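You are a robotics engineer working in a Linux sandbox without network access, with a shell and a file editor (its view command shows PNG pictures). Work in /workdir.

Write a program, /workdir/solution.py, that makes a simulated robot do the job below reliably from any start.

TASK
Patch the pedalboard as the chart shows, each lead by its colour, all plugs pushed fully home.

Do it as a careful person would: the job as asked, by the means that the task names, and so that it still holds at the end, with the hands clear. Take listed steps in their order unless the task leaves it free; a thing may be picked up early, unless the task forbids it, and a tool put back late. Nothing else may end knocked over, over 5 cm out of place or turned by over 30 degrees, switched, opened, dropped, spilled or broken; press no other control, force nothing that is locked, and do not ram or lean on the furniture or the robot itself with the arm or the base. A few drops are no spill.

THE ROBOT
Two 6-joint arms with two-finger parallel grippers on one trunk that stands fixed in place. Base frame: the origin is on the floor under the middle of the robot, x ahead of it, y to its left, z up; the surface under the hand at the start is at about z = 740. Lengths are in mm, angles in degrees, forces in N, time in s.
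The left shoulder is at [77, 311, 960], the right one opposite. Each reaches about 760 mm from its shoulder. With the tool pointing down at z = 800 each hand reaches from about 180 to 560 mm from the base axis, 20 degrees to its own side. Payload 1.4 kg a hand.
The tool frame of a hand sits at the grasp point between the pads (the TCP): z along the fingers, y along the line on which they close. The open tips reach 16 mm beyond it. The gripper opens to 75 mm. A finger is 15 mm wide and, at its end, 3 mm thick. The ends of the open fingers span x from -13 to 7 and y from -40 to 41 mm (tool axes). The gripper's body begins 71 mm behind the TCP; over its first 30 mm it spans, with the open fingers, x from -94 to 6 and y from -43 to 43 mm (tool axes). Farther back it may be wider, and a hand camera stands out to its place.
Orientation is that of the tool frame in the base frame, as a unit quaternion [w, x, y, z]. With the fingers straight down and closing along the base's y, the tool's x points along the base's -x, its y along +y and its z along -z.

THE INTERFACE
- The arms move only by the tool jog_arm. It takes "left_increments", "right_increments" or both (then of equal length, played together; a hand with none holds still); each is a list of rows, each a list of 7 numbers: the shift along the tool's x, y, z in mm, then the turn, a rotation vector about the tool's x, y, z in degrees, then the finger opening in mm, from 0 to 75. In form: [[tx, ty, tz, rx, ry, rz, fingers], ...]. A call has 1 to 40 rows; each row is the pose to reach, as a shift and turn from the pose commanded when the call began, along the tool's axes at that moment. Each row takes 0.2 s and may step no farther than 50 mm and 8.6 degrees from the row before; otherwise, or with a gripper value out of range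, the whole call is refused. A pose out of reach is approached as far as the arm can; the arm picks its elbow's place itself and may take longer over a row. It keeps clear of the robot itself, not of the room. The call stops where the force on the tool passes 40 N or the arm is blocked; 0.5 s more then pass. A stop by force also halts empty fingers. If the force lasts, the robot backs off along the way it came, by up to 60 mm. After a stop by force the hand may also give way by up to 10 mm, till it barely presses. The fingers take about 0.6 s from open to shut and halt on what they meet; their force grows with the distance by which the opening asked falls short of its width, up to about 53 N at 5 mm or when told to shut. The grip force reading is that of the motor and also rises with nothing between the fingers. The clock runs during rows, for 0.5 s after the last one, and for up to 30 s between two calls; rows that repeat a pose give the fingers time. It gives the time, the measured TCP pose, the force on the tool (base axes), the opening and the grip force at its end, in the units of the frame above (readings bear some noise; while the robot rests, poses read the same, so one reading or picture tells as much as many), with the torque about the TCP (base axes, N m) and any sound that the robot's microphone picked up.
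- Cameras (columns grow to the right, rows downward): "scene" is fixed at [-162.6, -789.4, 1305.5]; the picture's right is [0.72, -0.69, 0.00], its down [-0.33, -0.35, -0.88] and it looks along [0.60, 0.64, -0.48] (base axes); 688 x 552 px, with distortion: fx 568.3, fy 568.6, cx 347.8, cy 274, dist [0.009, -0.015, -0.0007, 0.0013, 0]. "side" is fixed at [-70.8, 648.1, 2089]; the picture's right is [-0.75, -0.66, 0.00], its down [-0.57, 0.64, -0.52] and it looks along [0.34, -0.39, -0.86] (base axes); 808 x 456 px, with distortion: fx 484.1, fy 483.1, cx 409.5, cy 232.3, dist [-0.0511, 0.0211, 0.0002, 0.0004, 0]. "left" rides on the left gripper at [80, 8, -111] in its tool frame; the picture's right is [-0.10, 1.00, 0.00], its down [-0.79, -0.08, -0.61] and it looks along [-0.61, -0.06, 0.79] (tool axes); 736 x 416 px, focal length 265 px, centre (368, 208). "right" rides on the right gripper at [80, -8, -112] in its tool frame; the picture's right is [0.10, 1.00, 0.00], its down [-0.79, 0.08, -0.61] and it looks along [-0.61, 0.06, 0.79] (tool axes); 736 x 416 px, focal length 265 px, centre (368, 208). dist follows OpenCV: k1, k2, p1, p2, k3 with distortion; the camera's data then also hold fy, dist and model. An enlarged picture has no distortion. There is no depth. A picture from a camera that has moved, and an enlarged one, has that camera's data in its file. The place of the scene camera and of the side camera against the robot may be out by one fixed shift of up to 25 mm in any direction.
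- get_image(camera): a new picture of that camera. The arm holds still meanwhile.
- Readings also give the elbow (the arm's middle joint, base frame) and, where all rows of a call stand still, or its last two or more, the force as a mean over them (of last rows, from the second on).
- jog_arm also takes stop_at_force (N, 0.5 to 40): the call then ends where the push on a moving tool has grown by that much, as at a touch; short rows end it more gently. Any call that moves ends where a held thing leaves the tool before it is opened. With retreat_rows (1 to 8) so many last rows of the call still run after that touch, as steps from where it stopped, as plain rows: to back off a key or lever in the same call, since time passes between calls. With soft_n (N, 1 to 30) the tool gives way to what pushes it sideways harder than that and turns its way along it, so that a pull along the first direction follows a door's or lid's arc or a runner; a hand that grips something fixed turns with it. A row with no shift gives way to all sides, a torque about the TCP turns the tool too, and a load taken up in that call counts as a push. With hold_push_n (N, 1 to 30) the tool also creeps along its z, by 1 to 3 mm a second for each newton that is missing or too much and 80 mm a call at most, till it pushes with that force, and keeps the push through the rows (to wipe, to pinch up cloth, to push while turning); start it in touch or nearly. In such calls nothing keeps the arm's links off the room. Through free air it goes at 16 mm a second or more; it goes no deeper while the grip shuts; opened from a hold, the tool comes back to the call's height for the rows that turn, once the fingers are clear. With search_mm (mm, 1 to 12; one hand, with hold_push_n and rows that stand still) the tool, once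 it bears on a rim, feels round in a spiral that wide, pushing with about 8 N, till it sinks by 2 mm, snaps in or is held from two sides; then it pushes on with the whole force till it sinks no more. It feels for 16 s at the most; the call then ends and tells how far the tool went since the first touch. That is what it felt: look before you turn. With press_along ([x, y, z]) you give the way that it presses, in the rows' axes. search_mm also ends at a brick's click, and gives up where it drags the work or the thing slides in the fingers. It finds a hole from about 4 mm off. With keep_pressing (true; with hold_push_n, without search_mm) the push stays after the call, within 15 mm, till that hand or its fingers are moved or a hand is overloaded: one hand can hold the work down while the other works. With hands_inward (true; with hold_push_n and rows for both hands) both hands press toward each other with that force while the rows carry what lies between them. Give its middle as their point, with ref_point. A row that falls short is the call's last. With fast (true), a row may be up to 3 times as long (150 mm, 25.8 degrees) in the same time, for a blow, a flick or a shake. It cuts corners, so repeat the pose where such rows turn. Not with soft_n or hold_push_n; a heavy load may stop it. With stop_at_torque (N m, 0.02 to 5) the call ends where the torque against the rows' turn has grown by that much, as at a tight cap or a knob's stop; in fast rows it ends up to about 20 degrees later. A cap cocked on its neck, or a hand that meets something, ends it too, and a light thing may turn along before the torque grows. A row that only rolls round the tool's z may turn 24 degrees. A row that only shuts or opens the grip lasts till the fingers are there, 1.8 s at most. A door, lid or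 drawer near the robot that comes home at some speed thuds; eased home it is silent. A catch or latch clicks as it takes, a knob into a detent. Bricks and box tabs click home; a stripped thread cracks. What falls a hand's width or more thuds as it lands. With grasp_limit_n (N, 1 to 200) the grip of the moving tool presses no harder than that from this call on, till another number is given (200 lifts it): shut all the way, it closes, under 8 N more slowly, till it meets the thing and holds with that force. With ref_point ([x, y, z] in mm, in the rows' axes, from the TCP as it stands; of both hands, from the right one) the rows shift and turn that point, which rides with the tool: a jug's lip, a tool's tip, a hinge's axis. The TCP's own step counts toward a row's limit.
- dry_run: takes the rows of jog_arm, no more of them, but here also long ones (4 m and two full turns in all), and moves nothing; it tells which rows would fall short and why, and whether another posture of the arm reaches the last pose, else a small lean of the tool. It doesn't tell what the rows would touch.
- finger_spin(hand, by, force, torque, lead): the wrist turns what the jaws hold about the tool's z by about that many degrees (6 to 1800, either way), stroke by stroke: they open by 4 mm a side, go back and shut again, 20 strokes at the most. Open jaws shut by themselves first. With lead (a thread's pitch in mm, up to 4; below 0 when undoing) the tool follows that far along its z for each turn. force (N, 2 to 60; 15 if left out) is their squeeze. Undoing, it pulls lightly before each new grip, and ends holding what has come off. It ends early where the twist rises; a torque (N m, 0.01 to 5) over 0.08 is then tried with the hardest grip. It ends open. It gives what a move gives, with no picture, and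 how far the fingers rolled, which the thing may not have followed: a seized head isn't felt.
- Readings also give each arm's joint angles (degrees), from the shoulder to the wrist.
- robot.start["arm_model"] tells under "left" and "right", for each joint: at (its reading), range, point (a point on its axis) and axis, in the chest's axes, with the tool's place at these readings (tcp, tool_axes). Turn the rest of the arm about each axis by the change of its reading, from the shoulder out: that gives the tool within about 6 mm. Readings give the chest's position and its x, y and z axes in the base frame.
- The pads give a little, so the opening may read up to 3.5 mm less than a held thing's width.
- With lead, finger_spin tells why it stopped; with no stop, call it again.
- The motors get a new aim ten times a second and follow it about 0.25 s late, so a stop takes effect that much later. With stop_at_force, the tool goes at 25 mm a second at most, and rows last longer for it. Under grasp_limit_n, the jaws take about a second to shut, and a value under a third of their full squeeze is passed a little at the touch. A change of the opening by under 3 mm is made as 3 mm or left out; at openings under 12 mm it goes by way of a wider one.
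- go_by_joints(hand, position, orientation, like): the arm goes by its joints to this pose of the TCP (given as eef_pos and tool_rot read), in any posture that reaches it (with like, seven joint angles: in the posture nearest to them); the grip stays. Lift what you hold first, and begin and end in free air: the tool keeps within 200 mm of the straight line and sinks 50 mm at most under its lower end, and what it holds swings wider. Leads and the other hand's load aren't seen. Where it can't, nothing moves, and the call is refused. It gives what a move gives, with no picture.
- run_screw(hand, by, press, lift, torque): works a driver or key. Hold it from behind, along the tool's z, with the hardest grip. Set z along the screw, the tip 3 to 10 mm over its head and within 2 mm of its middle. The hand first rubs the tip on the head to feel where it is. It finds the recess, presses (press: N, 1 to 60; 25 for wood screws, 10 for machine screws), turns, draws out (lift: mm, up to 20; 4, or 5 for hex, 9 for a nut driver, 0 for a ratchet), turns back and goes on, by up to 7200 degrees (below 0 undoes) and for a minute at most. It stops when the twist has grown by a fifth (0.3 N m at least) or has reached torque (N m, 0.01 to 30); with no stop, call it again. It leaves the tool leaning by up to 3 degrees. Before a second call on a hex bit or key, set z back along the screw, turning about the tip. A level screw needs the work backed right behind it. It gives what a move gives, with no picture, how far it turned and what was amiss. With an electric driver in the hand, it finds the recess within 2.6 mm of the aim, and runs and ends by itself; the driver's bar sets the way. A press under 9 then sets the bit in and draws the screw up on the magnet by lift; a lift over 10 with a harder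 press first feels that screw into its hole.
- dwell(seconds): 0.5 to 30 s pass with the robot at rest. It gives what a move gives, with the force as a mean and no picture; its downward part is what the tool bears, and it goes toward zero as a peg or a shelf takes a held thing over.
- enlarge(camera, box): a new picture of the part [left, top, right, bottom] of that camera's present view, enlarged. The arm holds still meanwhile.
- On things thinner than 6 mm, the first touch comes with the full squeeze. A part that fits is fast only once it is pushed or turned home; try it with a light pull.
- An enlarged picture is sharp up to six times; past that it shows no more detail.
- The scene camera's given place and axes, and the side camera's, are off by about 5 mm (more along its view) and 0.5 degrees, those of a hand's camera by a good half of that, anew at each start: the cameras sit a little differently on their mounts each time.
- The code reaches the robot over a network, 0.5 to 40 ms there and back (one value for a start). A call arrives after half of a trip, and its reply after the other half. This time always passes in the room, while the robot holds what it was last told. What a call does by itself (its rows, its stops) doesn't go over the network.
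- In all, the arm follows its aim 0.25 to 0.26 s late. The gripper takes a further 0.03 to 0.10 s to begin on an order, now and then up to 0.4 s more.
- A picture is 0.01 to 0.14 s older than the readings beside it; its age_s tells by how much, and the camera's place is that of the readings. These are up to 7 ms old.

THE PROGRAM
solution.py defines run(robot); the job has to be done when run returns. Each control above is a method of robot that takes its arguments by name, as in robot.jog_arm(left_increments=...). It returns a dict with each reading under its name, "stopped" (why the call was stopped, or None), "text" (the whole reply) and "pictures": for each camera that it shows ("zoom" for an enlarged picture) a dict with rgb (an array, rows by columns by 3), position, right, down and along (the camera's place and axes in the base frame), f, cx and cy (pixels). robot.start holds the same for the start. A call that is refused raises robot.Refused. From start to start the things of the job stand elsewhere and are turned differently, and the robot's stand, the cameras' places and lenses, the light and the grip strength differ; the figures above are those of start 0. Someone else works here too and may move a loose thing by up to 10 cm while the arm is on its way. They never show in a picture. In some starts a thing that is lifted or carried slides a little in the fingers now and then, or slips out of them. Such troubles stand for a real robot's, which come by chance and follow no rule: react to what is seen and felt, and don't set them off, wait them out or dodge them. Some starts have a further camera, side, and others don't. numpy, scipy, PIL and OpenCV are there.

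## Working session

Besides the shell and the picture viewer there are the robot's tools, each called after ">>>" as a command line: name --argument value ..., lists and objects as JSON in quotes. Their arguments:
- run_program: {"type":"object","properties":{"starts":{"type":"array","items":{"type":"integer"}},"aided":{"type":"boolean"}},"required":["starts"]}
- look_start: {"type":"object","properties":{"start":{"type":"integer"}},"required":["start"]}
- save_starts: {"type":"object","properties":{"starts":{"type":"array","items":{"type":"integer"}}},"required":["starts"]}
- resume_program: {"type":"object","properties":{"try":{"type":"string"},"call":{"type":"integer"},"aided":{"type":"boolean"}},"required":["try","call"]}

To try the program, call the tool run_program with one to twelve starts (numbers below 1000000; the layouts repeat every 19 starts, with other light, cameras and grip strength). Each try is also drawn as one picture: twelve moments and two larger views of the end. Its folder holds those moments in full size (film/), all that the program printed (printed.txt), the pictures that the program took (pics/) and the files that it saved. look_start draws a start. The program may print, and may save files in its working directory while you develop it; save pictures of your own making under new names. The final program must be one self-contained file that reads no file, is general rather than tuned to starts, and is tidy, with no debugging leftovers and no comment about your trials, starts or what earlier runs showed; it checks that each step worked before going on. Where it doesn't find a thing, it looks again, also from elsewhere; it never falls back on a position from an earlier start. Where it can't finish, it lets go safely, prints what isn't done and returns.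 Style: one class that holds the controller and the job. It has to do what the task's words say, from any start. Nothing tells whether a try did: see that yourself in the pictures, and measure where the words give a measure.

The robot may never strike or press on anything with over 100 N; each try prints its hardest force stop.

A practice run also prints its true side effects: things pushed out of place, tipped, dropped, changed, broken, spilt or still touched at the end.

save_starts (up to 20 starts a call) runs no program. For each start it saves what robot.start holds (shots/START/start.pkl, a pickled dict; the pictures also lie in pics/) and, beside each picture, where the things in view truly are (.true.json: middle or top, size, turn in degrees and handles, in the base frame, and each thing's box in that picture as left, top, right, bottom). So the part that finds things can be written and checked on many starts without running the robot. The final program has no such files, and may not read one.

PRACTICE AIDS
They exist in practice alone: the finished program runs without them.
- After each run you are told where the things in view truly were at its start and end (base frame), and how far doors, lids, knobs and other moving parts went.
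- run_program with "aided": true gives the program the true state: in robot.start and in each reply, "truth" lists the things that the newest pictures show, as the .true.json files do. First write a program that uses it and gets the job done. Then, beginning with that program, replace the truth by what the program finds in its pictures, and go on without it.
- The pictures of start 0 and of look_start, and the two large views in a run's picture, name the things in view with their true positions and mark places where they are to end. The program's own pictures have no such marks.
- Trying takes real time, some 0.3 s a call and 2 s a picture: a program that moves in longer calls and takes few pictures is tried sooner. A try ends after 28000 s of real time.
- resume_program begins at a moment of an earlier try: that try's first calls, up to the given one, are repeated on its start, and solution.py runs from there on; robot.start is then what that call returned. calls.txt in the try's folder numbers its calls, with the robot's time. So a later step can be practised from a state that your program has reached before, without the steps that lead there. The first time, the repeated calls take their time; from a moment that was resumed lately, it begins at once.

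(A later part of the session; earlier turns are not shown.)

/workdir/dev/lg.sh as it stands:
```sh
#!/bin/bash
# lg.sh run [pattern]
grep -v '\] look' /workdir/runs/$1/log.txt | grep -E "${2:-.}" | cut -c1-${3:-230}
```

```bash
            if score > 0.3:
                self.state[[-4, -3, -1]] = guess
                self.doubt_board(20)
                if self.sight_board(arm, view):
                    return True
        return False

    def calibrate(self, arm):
        """Learns the camera's place on its mount, and the arm's offsets from views of the board."""
        side, centred, sighted = SIDE[arm.hand], False, 0
        self.grip(arm, 75)
        for x, y, z, yaw, lean in ((-100, 60, 210, 0, 15), (-170, 210, 140, -5, 5), (-140, 210, 135, -40, 25),
                                   (-140, 60, 135, 20, 28), (-190, 280, 150, 40, 5), (-150, 120, 170, -20, 20)):
            if centred and sighted >= 4:
                break
            place = self.from_board([x, side * y, z])
            axes = tool_axes(side * yaw, lean)
            place = next((spot for spot in (self.within_reach(arm, place, step) for step in (0, 30, 60, 100, 140))
                          if self.joints_for(arm, spot, axes, 3) is not None), None)
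            if place is not None and self.travel(arm, place, axes):
                centred = centred or (lean < 10 and self.centre_camera(arm))
                sighted += self.sight_board(arm, self.look(arm)) is not None
        return sighted >= 2

    def survey(self, spot):
        """Looks down on a spot of the table with the nearer hand, and maps the leads there."""
        arm = self.nearer_arm(spot)
        self.take_turn(arm.hand)
        self.grip(arm, 75)
        for step, lean in product((0, 25, 50, 90, 130, 180, 240), (0, 10)):
            place = self.within_reach(arm, np.r_[spot[:2], TABLE + 160], step)
            axes = tool_axes(0.6 * self.bearing(arm, place), lean)
            if self.joints_for(arm, place, axes, 3) is not None and self.travel(arm, place, axes):
                break
        view = self.look(arm)
        maps, at = colour_maps(view.rgb), project(view, GROUND)
        local = self.on_board(GROUND)
        seen = (inside(view, at) & (sample(self.own_fingers(arm, view), at) == 0)
                & (np.linalg.norm(GROUND - view.place, axis=-1) < 480) & ((local[..., 0] < -56) | (np.abs(local[..., 1]) > 230)))
        for colour, lying in self.lying.items():
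            lying[seen] = sample(maps[colour], at)[seen]
        return arm, view, maps

    def nearer_arm(self, spot):
        """The arm at work if it reaches a spot with ease, else the nearer one."""
        return min(self.arms.values(), key=lambda arm: max(np.linalg.norm((spot - arm.points[0])[:2]), 430) + 20 * arm.parked)

    def loose_plugs(self, arm, view, maps, colour):
        """The plugs of a colour that a survey shows lying about."""
        seated = [project(view, self.from_board(plug_in_jack(jack, colour).place))
                  for jack in self.plugged if self.plugged[jack] == colour]
        return [plug for plug in find_plugs(view, maps, colour) if plug.place[0] > 150
                and all(np.linalg.norm(project(view, plug.place) - pixel) > 14 for pixel in seated)]

    def locate(self, colour, count):
        """Searches the table for the loose plugs of a colour, beginning where that lead was last seen."""
        side = np.sign(JACKS[list(self.chart[colour]), 1].sum())
        stations = [self.from_board([x, y * side, 0]) for x, y in
                    ((-90, 450), (-190, 450), (30, 450), (-170, 230), (-170, 0), (-170, -230), (-130, -450), (30, -450))]
        spots = list(self.last_seen.get(colour, []))
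        spots += sorted(stations, key=lambda spot: np.linalg.norm(spot - spots[0])) if spots else stations
        found, over, spare = [], set(), 3
        while spots and len(found) < count and spare:
            arm, view, maps = self.survey(spots.pop(0))
            spare -= bool(found)
            for plug in self.loose_plugs(arm, view, maps, colour):
                if len(found) < count and all(np.linalg.norm(plug.place - other.place) > 22 or other.view is view for other in found):
                    seen = self.examine(arm, plug, 6)
                    if seen is None:
                        spots.insert(0, plug.place) if len(spots) < 6 else None
                    elif all(np.linalg.norm(seen.place - other.place) > 12 for other in found):
                        seen.view = view
                        found.append(seen)
            over |= {other for other in TINTS if other != colour and found and lies_under(maps, colour, other)}
        if found:
            self.last_seen[colour] = [np.mean([plug.place for plug in found], 0)]
        self.trace("located", colour=colour, plugs=[(plug.place.round(), round(heading(plug.way))) for plug in found], over=over)
        return found, over

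    def examine(self, arm, plug, doubt):
        """Looks closely at a loose plug that lies within doubt mm of where it was thought to be; or None."""
        view = self.look_at(arm, plug.place, 60 + 2 * doubt)
        maps = colour_maps(view.rgb)
        slopes = np.clip(slope_of(plug.way) + np.array([-12, 0, 12]), -80, 80)
        found = [other for other in find_plugs(view, maps, plug.colour, plug.place[2], slopes)
                 if np.linalg.norm(other.place - plug.place) < doubt + 10]
        if not found:
            self.trace("examine", found=None)
            return None
        found = min(found, key=lambda other: np.linalg.norm(other.place - plug.place))
        hidden = self.own_fingers(arm, view, 0.5)
        found = max((fit_plug(view, moved(found, np.r_[(found.place - view.place) * depth, 0, 0]), [8, 8, 5, 10, 10], hidden)
                     for depth in (0, -0.06, 0.06)), key=lambda other: other.share)
        self.trace("examine", place=found.place, yaw=heading(found.way), slope=slope_of(found.way), score=found.score,
                   share=found.share, sd=found.spread, view=view, plug=found)
        return found if found.share > 0.4 else None

    # ------------------------------------------------------------ plugs in the hand

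    @staticmethod
    def grasp_pose(plug, sense, lean):
        """The tool's pose that holds a barrel with the pin away from the camera (sense 1) or toward it (-1)."""
        axes = tool_axes(heading(sense * plug.way), lean + slope_of(sense * plug.way))
        hold = np.array([0.08 * lean - 0.5, 0, 8.7 + 0.07 * lean])
        return plug.place - (4.5 if sense > 0 else 0.0) * plug.way - axes @ hold, axes

    def can_grasp(self, arm, plug, sense, lean, margin=3.0):
        place, axes = self.grasp_pose(plug, sense, lean)
        return (all(self.joints_for(arm, place + rise * UP, axes, margin) is not None for rise in (0, 55))
                and self.hand_fits(arm, place, axes, 30))

    def grasp_cost(self, arm, plug, sense, lean):
        """Grows with the cables where the fingers will close, and with what went wrong with this grasp before."""
        lanes = self.footprint(plug.place, plug.way, range(-14, 9, 2), range(9, 22, 2))
        return (60 * self.clutter(lanes, set(TINTS) - {plug.colour})
                + 4 * self.setbacks[plug.colour, arm.hand, sense, lean, round(heading(plug.way) / 30)]
                + 2 * self.setbacks[plug.colour, tuple(np.round(plug.place[:2] / 30))])

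    def pick(self, arm, plug, sense, lean):
        """Takes a loose plug by its barrel and lifts it a little; tells whether it is in the hand."""
        self.take_turn(arm.hand)
        self.setbacks.update([(plug.colour, arm.hand, sense, lean, round(heading(plug.way) / 30)),
                              (plug.colour, tuple(np.round(plug.place[:2] / 30)))])
        place, axes = self.grasp_pose(plug, sense, lean)
        self.grip(arm, 50)
        if not self.travel(arm, place + 55 * UP, axes):
            return False
        for height, doubt in ((24, 22), (0, 8)):
            plug = self.examine(arm, plug, doubt)
            if plug is None or not self.can_grasp(arm, plug, sense, lean, -1.0):
                return False
            place, axes = self.grasp_pose(plug, sense, lean)
            arm.opening = 30.0
            if not self.move(arm, place + (height + 1) * UP, axes, pace=10):
                return False
            self.settle(arm, place + height * UP, axes, 1.2 if height else 0.8, tries=3)
        plug = self.examine(arm, plug, 4) or plug
        self.settle(arm, *self.grasp_pose(plug, sense, lean), 1.0, tries=2)
        self.grip(arm, 0)
        place, axes = self.pose(arm)
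        arm.held = Record(colour=plug.colour, place=(plug.place - place) @ axes * [1, 0, 1],
                          way=unit(plug.way @ axes * [1, 0, 1]), up=UP @ axes, sense=sense, origin=plug)
        self.trace("picked", w=self.width(arm), F=self.force(arm), place=arm.held.place, way=arm.held.way, sense=sense, lean=lean)
        if self.holds(arm) and self.move(arm, place + 30 * UP, axes, pace=8) and self.holds(arm):
            return True
        self.release(arm, 34)
        return False

    def holds(self, arm):
        return arm.held is not None and 11 < self.width(arm) < 15.5

    def check_hold(self, arm, view):
        """Measures in a view how a plug held by its rear sits in the fingers; tells whether it was made out."""
        view, best = self.in_tool(arm, view), None
        for slide, tilt in ((0, 0), (4, 0), (-4, 0), (0, 8), (0, -8), (8, 0), (-8, 0), (0, 16), (0, -16)):
            fit = fit_plug(view, moved(arm.held, np.r_[slide * arm.held.way, 0, tilt]), [2, 0.5, 2, 1, 8], reach=2.5, sides=False)
            best = fit if best is None or fit.share > best.share + 0.05 else best
            if best.share > 0.72:
                break
        self.trace("hold", place=best.place, pitch=slope_of(best.way), share=best.share, sd=best.spread, view=view, plug=best)
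        if best.share > 0.5:
            arm.held = best
        return best.share > 0.5

    @staticmethod
    def pose_holding(held, place, way):
        """The tool's pose that gives a held plug this place and way."""
        ahead, mine = held.sense * way, held.sense * held.way
        aside, across = unit(np.cross(UP, ahead)), unit(np.array([0, 1, 0]) - mine * mine[1])
        axes = np.array([ahead, aside, np.cross(ahead, aside)]).T @ np.array([mine, across, np.cross(mine, across)])
        return place - axes @ held.place, axes

    def nearest_holding(self, arm, place, way):
        """Like pose_holding, but the plug turns less and tilts where the wrist cannot do it; or None."""
        axes = self.pose_holding(arm.held, place, way)[1]
        twist = wrap(yaw_of(axes) - self.bearing(arm, place))
        for less, tilt in sorted(product(np.arange(0, 1, 0.12), (0, 10, 20, 30)), key=lambda pair: 100 * pair[0] + pair[1]):
            eased = turn(-less * twist * UP) @ axes @ turn([0, -tilt, 0])
            if self.joints_for(arm, place - eased @ arm.held.place, eased, 3) is not None:
                return place - eased @ arm.held.place, eased
        return None

    def held_plug(self, arm):
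        place, axes = self.pose(arm)
        return Record(colour=arm.held.colour, place=place + axes @ arm.held.place, way=axes @ arm.held.way, up=UP)

    def carry(self, arm, poses, pace=15):
        """Moves the held plug through these poses of the tool; tells whether it got there."""
        path = self.through(arm, poses, 0.9 * pace)
        return path is not None and self.follow(arm, path, pace) and self.holds(arm)

    def release(self, arm, opening):
        """Opens the fingers and lifts them off the plug."""
        self.grip(arm, opening)
        arm.held = None
        any(self.move(arm, self.within_reach(arm, self.pose(arm)[0] + 50 * UP, step), pace=10) for step in (0, 10, 25))

    def set_down(self, arm, place, way):
        """Puts the held plug on the table."""
        if self.holds(arm):
            height = max(self.held_plug(arm).place[2], place[2] + 30)
            self.carry(arm, [self.pose_holding(arm.held, np.r_[place[:2], z], way) for z in (height, place[2] + 1)])
        self.last_seen[arm.held.colour] = [self.held_plug(arm).place]
        self.release(arm, 40)

    # ------------------------------------------------------------ laying leads ready

    def restage(self, plugs, jacks):
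        """Moves a lead so that its plugs can be taken from behind."""
        options = []
        for plug, arm, sense, lean in product(plugs, self.arms.values(), (-1, 1), (20, 30, 10, 40)):
            if self.can_grasp(arm, plug, sense, lean):
                others = [other.place for other in plugs if other is not plug]
                curl = np.sign(np.cross(plug.way, others[0] - plug.place)[2]) if others else SIDE[arm.hand]
                cost = (self.grasp_cost(arm, plug, sense, lean) + abs(lean - 22) / 15 + 1.5 * (curl != SIDE[arm.hand])
                        + np.linalg.norm((plug.place - arm.points[0])[:2]) / 150)
                options.append((cost, arm, plug, sense, lean, curl))
        if not options:
            return False
        _, arm, plug, sense, lean, curl = min(options, key=lambda option: option[0])
        if self.pick(arm, plug, sense, lean):
            if len(jacks) == 2:
                self.lay_lead(arm, curl)
            else:
                self.set_down(arm, *self.staging_spot(arm, jacks[0]))
        return True

    def lay_lead(self, arm, curl):
        """Lifts the whole lead and lays it across in front of the board, where its own bend turns both pins to the board.

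        Curl is 1 if the cable bends round to the left of the held plug, and -1 if to the right.
        """
        colour, side, start = arm.held.colour, SIDE[arm.hand], self.held_plug(arm)
        options = []
        for x, y, slant in product(range(240, 441, 25), range(0, 481, 30), (-30, -15, 0, 15)):
            touch = np.array([x, self.state[-3] + side * y, TABLE + RADIUS])
            way = toward(curl * (slant - 90))
            end = touch + 255 * way
            ends = np.vstack([self.footprint(end, way, range(-20, 51, 10), (0, 12, 24)),
                              self.footprint(touch, way, range(-20, 81, 10), (0, 15, 30))])
            if min(end[0], x) < 235 or self.headroom(ends - RADIUS * UP, 8) < 0:
                continue
            outer = max(side * self.on_board(np.array([touch, end]))[:, 1])
            cost = (100 * self.clutter(ends, set(TINTS) - {colour}) + abs(outer - 330) / 60 + abs(slant + 10) / 20
                    + 40 * self.clutter(self.footprint(touch, way, range(80, 230, 10), (0, 20, 40)), set(TINTS) - {colour})
                    + max(0, 340 - x) / 40 + max(0, 280 - end[0]) / 25)
            options.append((cost, touch, way))
        for cost, touch, way in sorted(options, key=lambda option: option[0])[:60]:
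            poses = self.laying_path(arm, start, touch, way)
            if poses:
                self.trace("lay", touch=touch, way=heading(way), cost=cost)
                if self.carry(arm, poses, 18):
                    self.lying[colour][:] = 0
                    self.last_seen[colour] = [touch + 150 * way, touch, touch + 255 * way]
                    return self.release(arm, 40)
                break
        self.set_down(arm, arm.held.origin.place, arm.held.origin.way)

    def laying_path(self, arm, start, touch, way):
        """Poses that raise the lead till it hangs free, touch its other plug down, and lay the cable along a way."""
        top = self.nearest_holding(arm, touch + 95 * way + 348 * UP, way)
        if top is None:
            return None
        boot = -unit((top[1] @ arm.held.way) * [1, 1, 0])
        poses = []
        for rise in (120, 220, 300):
            spots = (start.place + (touch - start.place) * share * [1, 1, 0] + rise * UP for share in np.arange(0, 1.1, 0.2))
            poses.append(next(filter(None, (self.nearest_holding(arm, spot, start.way) for spot in spots)), None))
        poses.append(self.nearest_holding(arm, touch - 95 * boot + 348 * UP, -boot))
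        poses += [self.nearest_holding(arm, touch + out * way + rise * UP, way)
                  for out, rise in ((150, 295), (205, 238), (250, 163), (272, 83), (268, 28))]
        if any(pose is None for pose in poses):
            return None
        last = unit((poses[-1][1] @ arm.held.way) * [1, 1, 0])
        poses.append(self.pose_holding(arm.held, touch + 255 * way + UP, last))
        fits = last @ way > 0.6 and self.hand_fits(arm, *poses[-1], 40) and self.through(arm, poses) is not None
        return poses if fits else None

    def staging_spot(self, arm, jack):
        """A place and way for the held plug, whose other end is plugged in, from which a hand can take it to its jack."""
        colour, origin = arm.held.colour, arm.held.origin
        anchor = JACKS[sum(self.chart[colour]) - jack, 1]
        side, options = np.sign(JACKS[jack, 1] - anchor), []
        for x, y, yaw in product(range(-230, -109, 15), range(90, 241, 25), range(10, 91, 15)):
            place, way = self.from_board([x, anchor + side * y, RADIUS]), toward(self.state[-1] + side * yaw)
            ground = self.footprint(place, way, range(-30, 51, 8), (0, 8, 16))
            if place[0] > 235 and self.headroom(ground - RADIUS * UP, 2) >= 0:
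                cost = 60 * self.clutter(ground, set(TINTS) - {colour}) + abs(yaw - 0.25 * y) / 15 + abs(y - 170) / 60
                options.append((cost + 2 * self.setbacks[colour, tuple(np.round(place[:2] / 30))], place, way))
        options.sort(key=lambda option: option[0])
        for springs in ((0, -18, 18), (0, -8, 8), (0,)):
            for _, place, way in options:
                pose = self.pose_holding(arm.held, place, way)
                if self.joints_for(arm, *pose, 2) is not None and self.hand_fits(arm, *pose, 40) and all(
                        self.plan_plugging([Record(colour=colour, place=place, way=turn(spring * UP) @ way)], [jack])
                        for spring in springs):
                    self.trace("stage", place=place, way=heading(way), springs=springs)
                    return place, way
        return origin.place, origin.way

    # ------------------------------------------------------------ the jacks

    def before_jack(self, held, jack, gap, rise=0.0):
        """The tool's pose with the pin's tip that far in front of a jack."""
        return self.pose_holding(held, self.from_board(JACKS[jack] + [-gap - TIP, 0, rise]), self.board_frame()[1][:, 0])

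    def plan_plugging(self, plugs, jacks):
        """The best arm, plug, lean and jack for plugging in at once, or None."""
        options = []
        for plug, arm, lean in product(plugs, self.arms.values(), (24, 18, 30, 37, 14)):
            if not self.can_grasp(arm, plug, 1, lean):
                continue
            place, axes = self.grasp_pose(plug, 1, lean)
            held = Record(place=(plug.place - place) @ axes, way=plug.way @ axes, sense=1)
            others = [other.place for other in plugs if other is not plug]
            for jack in jacks:
                poses = [self.before_jack(held, jack, gap, rise) for gap, rise in ((20, 35), (12, 0), (-DEPTH - 12, 0))]
                if any(self.joints_for(arm, *pose, 2.5) is None for pose in poses):
                    continue
                cost = (self.grasp_cost(arm, plug, 1, lean) + abs(lean - 25) / 8 + 3 * (lean < 16)
                        + max(np.linalg.norm((poses[1][0] - arm.points[0])[:2]), 400) / 60)
                if others:
                    curl = np.sign(np.cross(plug.way, others[0] - plug.place)[2])
                    cost += 6 * (curl * (JACKS[sum(jacks) - jack, 1] - JACKS[jack, 1]) < 0)
                    cost -= np.linalg.norm(others[0] - self.from_board(JACKS[jack])) / 40
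                options.append((cost, arm, plug, lean, jack))
        return min(options, key=lambda option: option[0])[1:] if options else None

    def tip_offset(self, arm, jack):
        """Where the pin's tip is, from the mouth of a jack, in the board's axes."""
        plug = self.held_plug(arm)
        return self.on_board(plug.place + TIP * plug.way) - JACKS[jack]

    def watch(self, arm, jack):
        """One picture of both the held plug and its jack."""
        return self.look_at(arm, (self.held_plug(arm).place + self.from_board(JACKS[jack])) / 2, 130)

    def bring(self, arm, jack):
        """Carries the held plug to a point above and before its jack, and finds the board from there."""
        here = self.held_plug(arm)
        poses = [self.nearest_holding(arm, np.r_[here.place[:2], TABLE + 82], here.way), self.before_jack(arm.held, jack, 20, 35)]
        if poses[0] is None or not self.carry(arm, poses):
            return False
        view = self.look(arm)
        for shift in (0.7, 5, 15):
            self.doubt_board(shift)
            if self.sight_board(arm, view):
                return True
        return False

    def aim(self, arm, jack):
        """Brings the pin's tip to the mouth of a jack, looking at both on the way."""
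        for gap, tolerance in ((12, 1.5), (4, 0.8), (4, 0.5), (4, 0.5)):
            tip, goal = arm.held.place + TIP * arm.held.way, self.before_jack(arm.held, jack, gap)
            if abs(self.tip_offset(arm, jack)[0] + gap) > 5 and not self.carry(arm, [goal], 10):
                return False
            self.settle(arm, *goal, tolerance, tip, 4)
            view = self.watch(arm, jack)
            if not (self.holds(arm) and self.check_hold(arm, view) and self.sight_board(arm, view)):
                return False
            offset = self.tip_offset(arm, jack)
            self.trace("aim", gap=gap, off=offset, way=self.held_plug(arm).way @ self.board_frame()[1])
            if gap < 5 and np.linalg.norm(offset[1:]) < 0.9:
                break
        return True

    def push(self, arm, jack, depth, newtons):
        """Orders a depth in the jack together with the joints' yield under a push along the plug."""
        place, axes = self.before_jack(arm.held, jack, -depth)
        q = self.joints_for(arm, place, axes, -2.0)
        if q is None:
            return False
        jac = forward(arm, q, True)[2]
        force = newtons * axes @ arm.held.way
        torque = (np.degrees(jac[:3]).T @ force + jac[3:].T @ np.cross(axes @ arm.held.place, force)) / 1000
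        return self.follow(arm, [q], pace=8, rest=1, load=torque / STIFFNESS)

    def seen_gap(self, arm, jack):
        """How far the held plug still stands out of its jack, and how far the board has slid; or None."""
        view = self.watch(arm, jack)
        self.check_hold(arm, view)
        seen = self.sight_board(arm, view, loaded=True)
        if seen is None:
            return None
        sight = seen.axes @ arm.gaze.T @ (arm.held.place - arm.eye)
        barrel = seen.place + sight * (JACKS[jack, 2] - seen.place[2]) / sight[2]
        slid = (self.in_board(arm, view).place - seen.place)[0]
        self.trace("gap", gap=JACKS[jack, 0] - COLLAR - barrel[0], slid=slid, off=self.tip_offset(arm, jack), F=self.force(arm), jack=jack,
                   lateral=seen.place + sight - JACKS[jack])
        return JACKS[jack, 0] - COLLAR - barrel[0], slid

    def seat(self, arm, jack):
        """Pushes the aimed plug home; tells whether its pin is in the jack."""
        for depth in (1, 5, 10):
            self.push(arm, jack, depth, 0)
        for newtons in (2, 4, 6, 8, 10, 12, 14, 16):
            depth = self.tip_offset(arm, jack)[0]
            self.trace("push", n=newtons, depth=depth)
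            if newtons > 4 and depth < 4:
                return False
            if not self.push(arm, jack, min(depth + 3, DEPTH + 3), newtons):
                break
            seen = self.seen_gap(arm, jack)
            if seen and (seen[0] < 0.3 or seen[1] > 8):
                break
        self.push(arm, jack, self.tip_offset(arm, jack)[0] - 1, 0)
        return True

    def plug_in(self, arm, jack):
        """Takes the held plug to a jack and pushes it in, or else puts it back."""
        colour = arm.held.colour
        self.lying[colour][:] = 0
        self.last_seen[colour] = [self.from_board([-170, JACKS[sum(self.chart[colour]) - jack, 1] * 2 - JACKS[jack, 1], 0]),
                                  arm.held.origin.place]
        if self.bring(arm, jack):
            for _ in range(3):
                if not self.aim(arm, jack):
                    break
                if self.seat(arm, jack):
                    self.release(arm, 27)
                    self.plugged[jack] = colour
                    self.doubt_board(4)
                    self.inspect(arm, jack)
                    return True
                self.carry(arm, [self.before_jack(arm.held, jack, 10)], 6)
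        self.set_down(arm, arm.held.origin.place, arm.held.origin.way)
        return False

    def inspect(self, arm, jack):
        """Looks down on a jack; returns how far its plug stands out, or None where none is seen in it."""
        colour = self.plugged[jack]
        self.grip(arm, 60)
        for lean, back in product((0, 10, 20), (0, 25, 50)):
            pose = self.from_board(JACKS[jack] + [-15 - back, 0, 75]), tool_axes(self.state[-1], lean)
            if self.joints_for(arm, *pose, 2) is not None and self.travel(arm, *pose):
                break
        self.sight_board(arm, self.look(arm))
        view = self.look_at(arm, self.from_board(JACKS[jack] - [10, 0, 0]), 100)
        view = self.sight_board(arm, view)
        if view is None:
            return None
        fit = max((fit_plug(view, plug_in_jack(jack, colour, gap), [4, 0.6, 0.4, 2, 2]) for gap in range(0, 25, 4)), key=lambda fit: fit.share)
        gap = JACKS[jack, 0] - COLLAR - fit.place[0]
        self.trace("inspect", jack=jack, gap=gap, share=fit.share, place=fit.place - JACKS[jack], way=fit.way, view=view, plug=fit)
        return gap if fit.share > 0.4 else None

    # ------------------------------------------------------------ the job

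    def patch(self, colour, waiting):
        """Plugs in both ends of a lead; a waiting lead that lies on top of it goes first."""
        for _ in range(12):
            jacks = [jack for jack in self.chart[colour] if jack not in self.plugged]
            if not jacks:
                return
            plugs, over = self.locate(colour, len(jacks))
            first = [other for other in waiting if other in over]
            if first:
                waiting.remove(first[0])
                self.patch(first[0], waiting)
                continue
            plan = self.plan_plugging(plugs, jacks)
            if plan:
                arm, plug, lean, jack = plan
                self.trace("plan", hand=arm.hand, colour=colour, lean=lean, jack=jack)
                if self.pick(arm, plug, 1, lean):
                    self.plug_in(arm, jack)
            elif not self.restage(plugs, jacks):
                return

    def run(self):
        if not any(self.find_board(self.take_turn(hand)) for hand in HANDS):
            return
        for hand in HANDS:
            self.calibrate(self.take_turn(hand))
        self.chart = dict(red=(0, 2), yellow=(3, 6), green=(4, 7), blue=(1, 5))
        waiting = sorted(self.chart, key=lambda colour: -np.ptp(JACKS[list(self.chart[colour]), 1]))
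        while waiting:
            self.patch(waiting.pop(0), waiting)
        for arm in self.arms.values():
            self.park(arm)

    def trace(self, tag, **data):
        pass
EOF
sed -i 's/^BARREL, RADIUS, COLLAR, TIP, BOOT = .*/&\nDEPTH = TIP - COLLAR/' src/c_plug.py
cat > tmp/full.py <<'EOF'
def run(robot):
    d=Debug(robot)
    try: d.run()
    finally: d.save()
EOF
python3 - <<'EOF'
p='/workdir/dev/dbg.py'; s=open(p).read()
s=s.replace("""    def look(s,arm""","""        if tag in ('gap','inspect','aim'): s.say('   TRUE',s.true_gap(d.get('jack',getattr(s,'jack',0))))
    def plug_in(s,arm,jack): s.jack=jack; return super().plug_in(arm,jack)
    def true_gap(s,jack):
        T=s.truth or []
        b=[t for t in T if t['name']=='pedalboard']
        if not b: return None
        b=b[0]; R=turn([0,0,b['yaw']+90]); out=[]
        for t in T:
            if 'patch plug' in t['name']:
                l=(np.array(t['centre'])-[b['centre'][0],b['centre'][1],740])@R-JACKS[jack]
                if np.linalg.norm(l)<70 and abs(l[1])<15: out.append((l.round(1),t.get('tilt'),t.get('yaw')))
        return b['centre'],b['yaw'],out
    def look(s,arm""")
open(p,'w').write(s)
EOF
dev/build.sh tmp/full.py; python3 -m pyflakes dev/sol.py 2>/dev/null | head
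```

```text
(no output)
```

>>> run_program --starts '[14]' --aided true

```text
start 14: the program ran to its end; ended at 1897 s after 1447 calls; force stops 0; side effects: none; picture: runs/014_start14/film.png
truly, at the start (base frame, mm): red pedal lead middle [547.0, 594.0, 743.0]; red patch plug middle [437.0, 606.0, 747.0], turned -85.0 degrees; red patch plug middle [440.0, 564.0, 747.0], turned -85.0 degrees; yellow pedal lead middle [653.0, -281.0, 743.0]; yellow patch plug middle [544.0, -305.0, 747.0], turned -67.0 degrees; yellow patch plug middle [561.0, -343.0, 747.0], turned -67.0 degrees; green pedal lead middle [492.0, -426.0, 743.0]; green patch plug middle [394.0, -479.0, 747.0], turned -50.0 degrees; green patch plug middle [421.0, -512.0, 747.0], turned -51.0 degrees; blue pedal lead middle [536.0, 495.0, 743.0]; blue patch plug middle [425.0, 500.0, 747.0], turned -81.0 degrees; blue patch plug middle [431.0, 458.0, 747.0], turned -81.0 degrees; pedalboard middle [517.0, 47.0, 789.0], turned -88.0 degrees; patching work board middle [502.0, 47.0, 751.0], turned -88.0 degrees
truly, at the end (base frame, mm): red pedal lead middle [344.0, 223.0, 759.0]; red patch plug middle [333.0, 89.0, 748.0], turned 10.0 degrees; red patch plug middle [483.0, 226.0, 786.0], turned 87.0 degrees; yellow pedal lead middle [387.0, 10.0, 773.0]; yellow patch plug middle [477.0, 86.0, 787.0], turned 87.0 degrees; yellow patch plug middle [468.0, -73.0, 787.0], turned 86.0 degrees; green pedal lead middle [301.0, -33.0, 745.0]; green patch plug middle [387.0, -135.0, 747.0], turned 58.0 degrees; green patch plug middle [406.0, 53.0, 748.0], turned 121.0 degrees; blue pedal lead middle [394.0, 87.0, 762.0]; blue patch plug middle [470.0, -13.0, 787.0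], turned 86.0 degrees; blue patch plug middle [491.0, 185.0, 787.0], turned 87.0 degrees
```

```bash
cd /workdir; dev/lg.sh 014_start14 | grep -v -E 'settle|examine|\] board' | head -150
```

```text
[3] guess guess=[520  40   5] score=0.66
[7] centre shift=[-0.67 -1.74 -1.32] miss=0.89
[17] centre shift=[-4.34  0.34  3.88] miss=1.09
[27] located colour=blue plugs=[(array([429., 465., 750.]), -171), (array([424., 506., 751.]), -171)] over=set()
[40] picked w=13.0 F=[-1.5  0.2  1.3] place=[ 3.21 -0.    9.95] way=[ 0.94  0.   -0.35] sense=-1 lean=20
[41] lay touch=[415.   382.52 747.  ] way=-105.0 cost=0.32
[53] located colour=blue plugs=[(array([341., 146., 751.]), -78), (array([462., 300., 751.]), 2)] over=set()
[53] plan hand=left colour=blue lean=24 jack=5
[67] picked w=12.7 F=[-0.2  1.5  3. ] place=[-1.61 -0.   11.99] way=[-0.91  0.    0.42] sense=1 lean=24
[75] hold place=[-0.89 -0.02 12.98] pitch=24.74 share=0.88 sd=[0.58 0.1  0.87 0.42 0.53]
[75] aim gap=12 off=[-13.51   1.58  -1.48] way=[ 1.  0. -0.]
[75]    TRUE ([517.0, 47.0, 789.0], -88.0, [(array([-46.2,   0.5,  -3. ]), 87, 93.0)])
[81] hold place=[-1.03 -0.06 13.23] pitch=24.72 share=0.81 sd=[0.58 0.11 0.87 0.48 0.54]
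[81] aim gap=4 off=[-3.53 -1.97  0.21] way=[ 1.   -0.    0.01]
[81]    TRUE ([517.0, 47.0, 789.0], -88.0, [(array([-36.3,  -1.9,  -1. ]), 88, 93.0)])
[86] hold place=[-1.1  -0.05 13.31] pitch=24.6 share=0.79 sd=[0.58 0.1  0.88 0.47 0.56]
[86] aim gap=4 off=[-3.   -0.71  0.25] way=[1.   0.   0.01]
[86]    TRUE ([517.0, 47.0, 789.0], -88.0, [(array([-35.2,  -0.9,  -1. ]), 88, 93.0)])
[89] push n=2 depth=0.01
[91] hold place=[-1.12 -0.03 13.31] pitch=24.54 share=0.98 sd=[0.57 0.1  0.85 0.42 0.52]
[91] gap gap=41.62 slid=1.26 off=[-0.14  0.82 -7.29] F=[ 5.2 -6.1 -2.1] jack=5 lateral=[-48.19   0.03  -7.53]
[91]    TRUE ([517.0, 47.0, 789.0], -88.0, [(array([-34.2,   0. ,  -9. ]), 87, 93.0)])
[91] push n=4 depth=-0.14
[93] hold place=[-1.06 -0.04 13.24] pitch=24.54 share=0.88 sd=[0.57 0.1  0.86 0.46 0.55]
[93] gap gap=40.02 slid=2.31 off=[ 1.06  2.14 -6.22] F=[-5.5 -0.5 -5.9] jack=5 lateral=[-48.26   0.79  -6.43]
[93]    TRUE ([517.0, 47.0, 789.0], -88.0, [(array([-34.2,   1. ,  -8. ]), 87, 92.0)])
[93] push n=6 depth=1.06
[99] hold place=[-1.11 -0.03 13.32] pitch=24.66 share=0.86 sd=[0.56 0.1  0.84 0.47 0.55]
[99] aim gap=12 off=[-9.2  -1.05 -0.35] way=[1.   0.   0.01]
[99]    TRUE ([517.0, 47.0, 789.0], -88.0, [(array([-40.3,  -1.7,  -1. ]), 88, 93.0)])
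[105] hold place=[-1.13 -0.04 13.33] pitch=24.65 share=0.93 sd=[0.56 0.1  0.84 0.44 0.52]
[105] aim gap=4 off=[-2.09  1.72  0.43] way=[1. 0. 0.]
[105]    TRUE ([517.0, 47.0, 789.0], -88.0, [(array([-33.2,   1. ,  -1. ]), 88, 93.0)])
[110] hold place=[-1.11 -0.02 13.35] pitch=24.64 share=0.88 sd=[0.55 0.1  0.84 0.45 0.54]
[110] aim gap=4 off=[-2.09 -2.18  1.03] way=[1.   0.   0.01]
[110]    TRUE ([517.0, 47.0, 789.0], -88.0, [(array([-34.3,  -3. ,   0. ]), 88, 92.0)])
[115] hold place=[-1.1  -0.04 13.29] pitch=24.57 share=0.88 sd=[0.56 0.11 0.85 0.47 0.54]
[115] aim gap=4 off=[-5.17  1.38 -0.3 ] way=[ 1. -0. -0.]
[115]    TRUE ([517.0, 47.0, 789.0], -88.0, [(array([-37.2,   0.2,  -2. ]), 87, 93.0)])
[118] push n=2 depth=-0.27
[120] hold place=[-1.14 -0.03 13.36] pitch=24.51 share=0.93 sd=[0.58 0.09 0.86 0.4  0.54]
[120] gap gap=39.1 slid=1.35 off=[-0.06  4.92 -6.23] F=[ 5.6 -7.1 -3.1] jack=5 lateral=[-48.2    2.72  -5.85]
[120]    TRUE ([518.0, 47.0, 789.0], -88.0, [(array([-35.1,   2.1,  -8. ]), 87, 93.0)])
[120] push n=4 depth=-0.06
[122] hold place=[-0.97 -0.04 13.12] pitch=24.73 share=0.93 sd=[0.56 0.1  0.83 0.44 0.52]
[122] gap gap=35.76 slid=2.11 off=[ 0.64  4.73 -4.14] F=[-7.2  2.3 -4.7] jack=5 lateral=[-48.32   2.25  -3.56]
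[122]    TRUE ([518.0, 47.0, 789.0], -88.0, [(array([-35.1,   2.1,  -5. ]), 86, 93.0)])
[122] push n=6 depth=0.64
[125] hold place=[-1.06 -0.06 13.23] pitch=24.66 share=0.88 sd=[0.55 0.1  0.83 0.45 0.52]
[125] aim gap=12 off=[-11.63   0.59  -1.09] way=[1.   0.01 0.01]
[125]    TRUE ([518.0, 47.0, 789.0], -88.0, [(array([-44.2,  -0.6,  -3. ]), 88, 93.0)])
[130] hold place=[-1.11 -0.04 13.31] pitch=24.69 share=0.95 sd=[0.56 0.1  0.85 0.44 0.52]
[130] aim gap=4 off=[-3.12  1.18 -0.02] way=[ 1.  0. -0.]
[130]    TRUE ([518.0, 47.0, 789.0], -88.0, [(array([-36.2,   1.1,  -1. ]), 87, 93.0)])
[135] hold place=[-1.1  -0.04 13.31] pitch=24.66 share=0.86 sd=[0.56 0.1  0.84 0.44 0.54]
[135] aim gap=4 off=[-2.42 -0.97  0.73] way=[1. 0. 0.]
[135]    TRUE ([518.0, 47.0, 789.0], -88.0, [(array([-35.2,  -0.9,  -1. ]), 88, 93.0)])
[138] hold place=[-1.11 -0.01 13.33] pitch=24.61 share=0.83 sd=[0.57 0.11 0.85 0.51 0.54]
[138] aim gap=4 off=[-3.83  0.4  -0.01] way=[ 1.  0. -0.]
[138]    TRUE ([518.0, 47.0, 789.0], -88.0, [(array([-37.2,   0.2,  -1. ]), 87, 93.0)])
[141] push n=2 depth=1.97
[143] hold place=[-1.07 -0.   13.16] pitch=23.72 share=0.86 sd=[0.59 0.11 0.88 0.48 0.56]
[143] gap gap=22.26 slid=3.01 off=[6.76 3.16 3.17] F=[ 2.3 -4.6 -1.5] jack=5 lateral=[-43.18   0.11   2.04]
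[143]    TRUE ([518.0, 47.0, 789.0], -88.0, [(array([-29.2,  -0.1,   1. ]), 89, 92.0)])
[143] push n=4 depth=6.76
[145] hold place=[-0.99  0.01 13.07] pitch=23.84 share=0.93 sd=[0.6  0.1  0.89 0.43 0.55]
[145] gap gap=16.01 slid=2.46 off=[11.43  3.23  2.69] F=[-11.7   6.1   1.1] jack=5 lateral=[-37.73   0.33   2.64]
[145]    TRUE ([518.0, 47.0, 789.0], -88.0, [(array([-24.2,  -0.3,   1. ]), 88, 92.0)])
[145] push n=6 depth=11.43
[147] hold place=[-0.91  0.   12.95] pitch=23.85 share=0.93 sd=[0.56 0.1  0.84 0.47 0.55]
[147] gap gap=15.32 slid=3.21 off=[12.33  4.02  2.46] F=[-14.1   5.    1.6] jack=5 lateral=[-37.68   0.61   3.15]
[147]    TRUE ([518.0, 47.0, 789.0], -88.0, [(array([-24.2,   0.7,   1. ]), 87, 92.0)])
[147] push n=8 depth=12.33
[149] hold place=[-0.6   0.07 12.37] pitch=22.5 share=0.81 sd=[0.59 0.11 0.89 0.5  0.58]
[149] gap gap=10.42 slid=3.78 off=[19.59  4.26  3.54] F=[-17.3   7.4   2.3] jack=5 lateral=[-31.05   0.29   1.92]
[149]    TRUE ([518.0, 47.0, 789.0], -88.0, [(array([-16.2,   0.4,   0. ]), 89, 92.0)])
[149] push n=10 depth=19.59
[151] hold place=[-0.65  0.06 12.34] pitch=20.59 share=0.86 sd=[0.58 0.11 0.87 0.46 0.61]
[151] gap gap=10.08 slid=4.63 off=[21.11  4.84  3.75] F=[-19.8   6.5   1.3] jack=5 lateral=[-30.7    0.56   2.06]
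[151]    TRUE ([518.0, 47.0, 789.0], -88.0, [(array([-16.2,   0.4,   1. ]), 89, 92.0)])
[151] push n=12 depth=21.11
[153] hold place=[-0.59  0.04 12.18] pitch=18.45 share=0.83 sd=[0.58 0.12 0.87 0.51 0.65]
[153] gap gap=10.11 slid=5.48 off=[22.15  5.33  4.12] F=[-22.6   6.    1.5] jack=5 lateral=[-30.67   0.45   2.17]
[153]    TRUE ([518.0, 47.0, 789.0], -88.0, [(array([-16.2,   0.4,   1. ]), 89, 92.0)])
[153] push n=14 depth=22.15
[155] hold place=[-0.45  0.05 11.91] pitch=16.13 share=0.79 sd=[0.59 0.14 0.89 0.6  0.68]
[155] gap gap=10.24 slid=6.11 off=[23.05  5.56  4.79] F=[-24.2   7.6   1.6] jack=5 lateral=[-30.59   0.5    2.17]
[155]    TRUE ([518.0, 47.0, 789.0], -88.0, [(array([-16.2,   0.4,   1. ]), 89, 92.0)])
[155] push n=16 depth=23.05
[157] hold place=[-0.14  0.08 11.45] pitch=13.41 share=0.74 sd=[0.59 0.14 0.89 0.61 0.74]
[157] gap gap=10.22 slid=7.25 off=[24.16  5.86  5.35] F=[-28.    7.5   0.7] jack=5 lateral=[-30.35   0.68   2.15]
[157]    TRUE ([518.0, 47.0, 789.0], -88.0, [(array([-15.2,   0.4,   1. ]), 89, 92.0)])
[168] located colour=blue plugs=[(array([336., 136., 747.]), 62)] over=set()
[168] plan hand=left colour=blue lean=24 jack=1
[182] picked w=12.7 F=[ 0.2  0.5 -0.1] place=[-2.82  0.   12.76] way=[-0.91  0.    0.41] sense=1 lean=24
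[188] hold place=[-3.61 -0.01 13.64] pitch=23.93 share=0.88 sd=[0.6  0.11 0.88 0.48 0.56]
[195] located colour=blue plugs=[(array([336., 133., 760.]), 63)] over=set()
[195] plan hand=left colour=blue lean=30 jack=1
[208] picked w=12.7 F=[-2.2  0.1  0.2] place=[-2.1  -0.   13.25] way=[-0.86  0.    0.5 ] sense=1 lean=30
[214] hold place=[-4.11 -0.04 16.1 ] pitch=29.74 share=0.86 sd=[0.62 0.11 0.92 0.46 0.51]
[221] located colour=blue plugs=[(array([340., 130., 752.]), 61)] over=set()
[221] plan hand=left colour=blue lean=18 jack=1
[236] picked w=12.8 F=[-1.8  0.1  2.4] place=[-3.17 -0.   10.45] way=[-0.95 -0.    0.31] sense=1 lean=18
[242] hold place=[-3.77  0.01 11.38] pitch=18.28 share=0.88 sd=[0.58 0.11 0.83 0.47 0.59]
[242] aim gap=12 off=[-11.1   -1.49  -1.22] way=[ 1. -0. -0.]
[242]    TRUE ([519.0, 47.0, 789.0], -88.0, [(array([-42.2,  -0.6,  -3. ]), 87, 92.0)])
[248] hold place=[-3.98  0.01 11.68] pitch=18.01 share=0.83 sd=[0.59 0.11 0.84 0.49 0.6 ]
[255] located colour=blue plugs=[(array([337., 133., 761.]), 61)] over=set()
[255] plan hand=left colour=blue lean=37 jack=1
[270] picked w=12.7 F=[ 0.8 -2.1  0.6] place=[-0.94 -0.   12.78] way=[-0.8 -0.   0.6] sense=1 lean=37
[276] hold place=[-2.65 -0.04 14.46] pitch=37.36 share=0.83 sd=[0.67 0.13 0.98 0.51 0.45]
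[283] located colour=blue plugs=[(array([336., 132., 752.]), 60)] over=set()
[283] plan hand=left colour=blue lean=24 jack=1
[292] picked w=12.8 F=[0.7 0.9 3. ] place=[-3.35  0.   12.1 ] way=[-0.91 -0.    0.41] sense=1 lean=24
[298] hold place=[-3.72  0.   12.92] pitch=24.66 share=0.81 sd=[0.66 0.13 0.94 0.56 0.55]
[298] aim gap=12 off=[-10.77  -1.53  -1.02] way=[ 1.   -0.   -0.01]
[298]    TRUE ([519.0, 47.0, 789.0], -88.0, [(array([-42.2,  -0.6,  -3. ]), 88, 92.0)])
[301] hold place=[-3.89  0.03 13.16] pitch=24.54 share=0.83 sd=[0.67 0.11 0.95 0.45 0.54]
[301] aim gap=4 off=[-3.86  0.87 -0.1 ] way=[1. 0. 0.]
[301]    TRUE ([519.0, 47.0, 789.0], -88.0, [(array([-35.2,   1.2,  -2. ]), 88, 92.0)])
[304] push n=2 depth=-0.91
[306] hold place=[-4.17  0.   12.58] pitch=18.47 share=0.76 sd=[0.61 0.11 0.88 0.48 0.62]
[306] gap gap=26.28 slid=-0.97 off=[3.6  0.34 3.48] F=[ 4.1 -2.4 -4.8] jack=1 lateral=[-42.03  -0.4   -1.24]
[306]    TRUE ([519.0, 47.0, 789.0], -88.0, [(array([-28.2,  -0. ,  -2. ]), 94, 90.0)])
[306] push n=4 depth=3.6
[308] hold place=[-4.18  0.02 12.62] pitch=18.64 share=0.79 sd=[0.62 0.12 0.89 0.52 0.62]
[308] gap gap=15.06 slid=-0.25 off=[9.42 1.7  2.7 ] F=[-12.3   1.    2.3] jack=1 lateral=[-37.15  -0.21   3.35]
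[308]    TRUE ([519.0, 47.0, 789.0], -88.0, [(array([-23.2,   0.8,   1. ]), 88, 92.0)])
[308] push n=6 depth=9.42
[310] hold place=[-4.12  0.01 12.45] pitch=18.02 share=0.74 sd=[0.63 0.12 0.9  0.51 0.64]
[310] gap gap=14.51 slid=0.4 off=[10.28  2.4   2.77] F=[-15.    1.1   3.3] jack=1 lateral=[-37.14  -0.02   3.94]
[310]    TRUE ([519.0, 47.0, 789.0], -88.0, [(array([-23.2,   0.8,   1. ]), 87, 92.0)])
[310] push n=8 depth=10.28
[312] hold place=[-4.14  0.05 12.5 ] pitch=17.68 share=0.81 sd=[0.61 0.1  0.87 0.46 0.63]
[312] gap gap=14.58 slid=1.5 off=[11.92  2.65  3.29] F=[-19.    2.1   4.4] jack=1 lateral=[-37.04  -0.01   3.85]
[312]    TRUE ([519.0, 47.0, 789.0], -88.0, [(array([-23.2,   0.8,   1. ]), 87, 92.0)])
[312] push n=10 depth=11.92
[314] hold place=[-4.11  0.06 12.24] pitch=15.88 share=0.76 sd=[0.66 0.12 0.94 0.54 0.68]
[314] gap gap=9.82 slid=1.23 off=[18.2   3.01  4.04] F=[-21.3   2.    3. ] jack=1 lateral=[-30.48  -0.2    2.35]
[314]    TRUE ([519.0, 47.0, 789.0], -88.0, [(array([-16.2,   0.5,   0. ]), 89, 92.0)])
[314] push n=12 depth=18.2
[316] hold place=[-3.92  0.09 11.9 ] pitch=13.21 share=0.86 sd=[0.65 0.11 0.92 0.47 0.69]
[316] gap gap=9.9 slid=1.91 off=[18.67  3.2   4.5 ] F=[-22.8   1.4   2.3] jack=1 lateral=[-30.72   0.1    2.71]
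[316]    TRUE ([519.0, 47.0, 789.0], -88.0, [(array([-16.2,   0.5,   1. ]), 89, 92.0)])
[316] push n=14 depth=18.67
[318] hold place=[-3.63  0.05 11.49] pitch=9.82 share=0.74 sd=[0.61 0.15 0.87 0.65 0.76]
[318] gap gap=10.02 slid=2.51 off=[19.37  3.32  5.31] F=[-23.8   0.1   1.6] jack=1 lateral=[-30.88   0.12   3.05]
[318]    TRUE ([519.0, 47.0, 789.0], -88.0, [(array([-16.2,   0.5,   1. ]), 89, 92.0)])
[318] push n=16 depth=19.37
[320] hold place=[-3.38  0.09 11.31] pitch=6.16 share=0.81 sd=[0.65 0.12 0.91 0.54 0.89]
```

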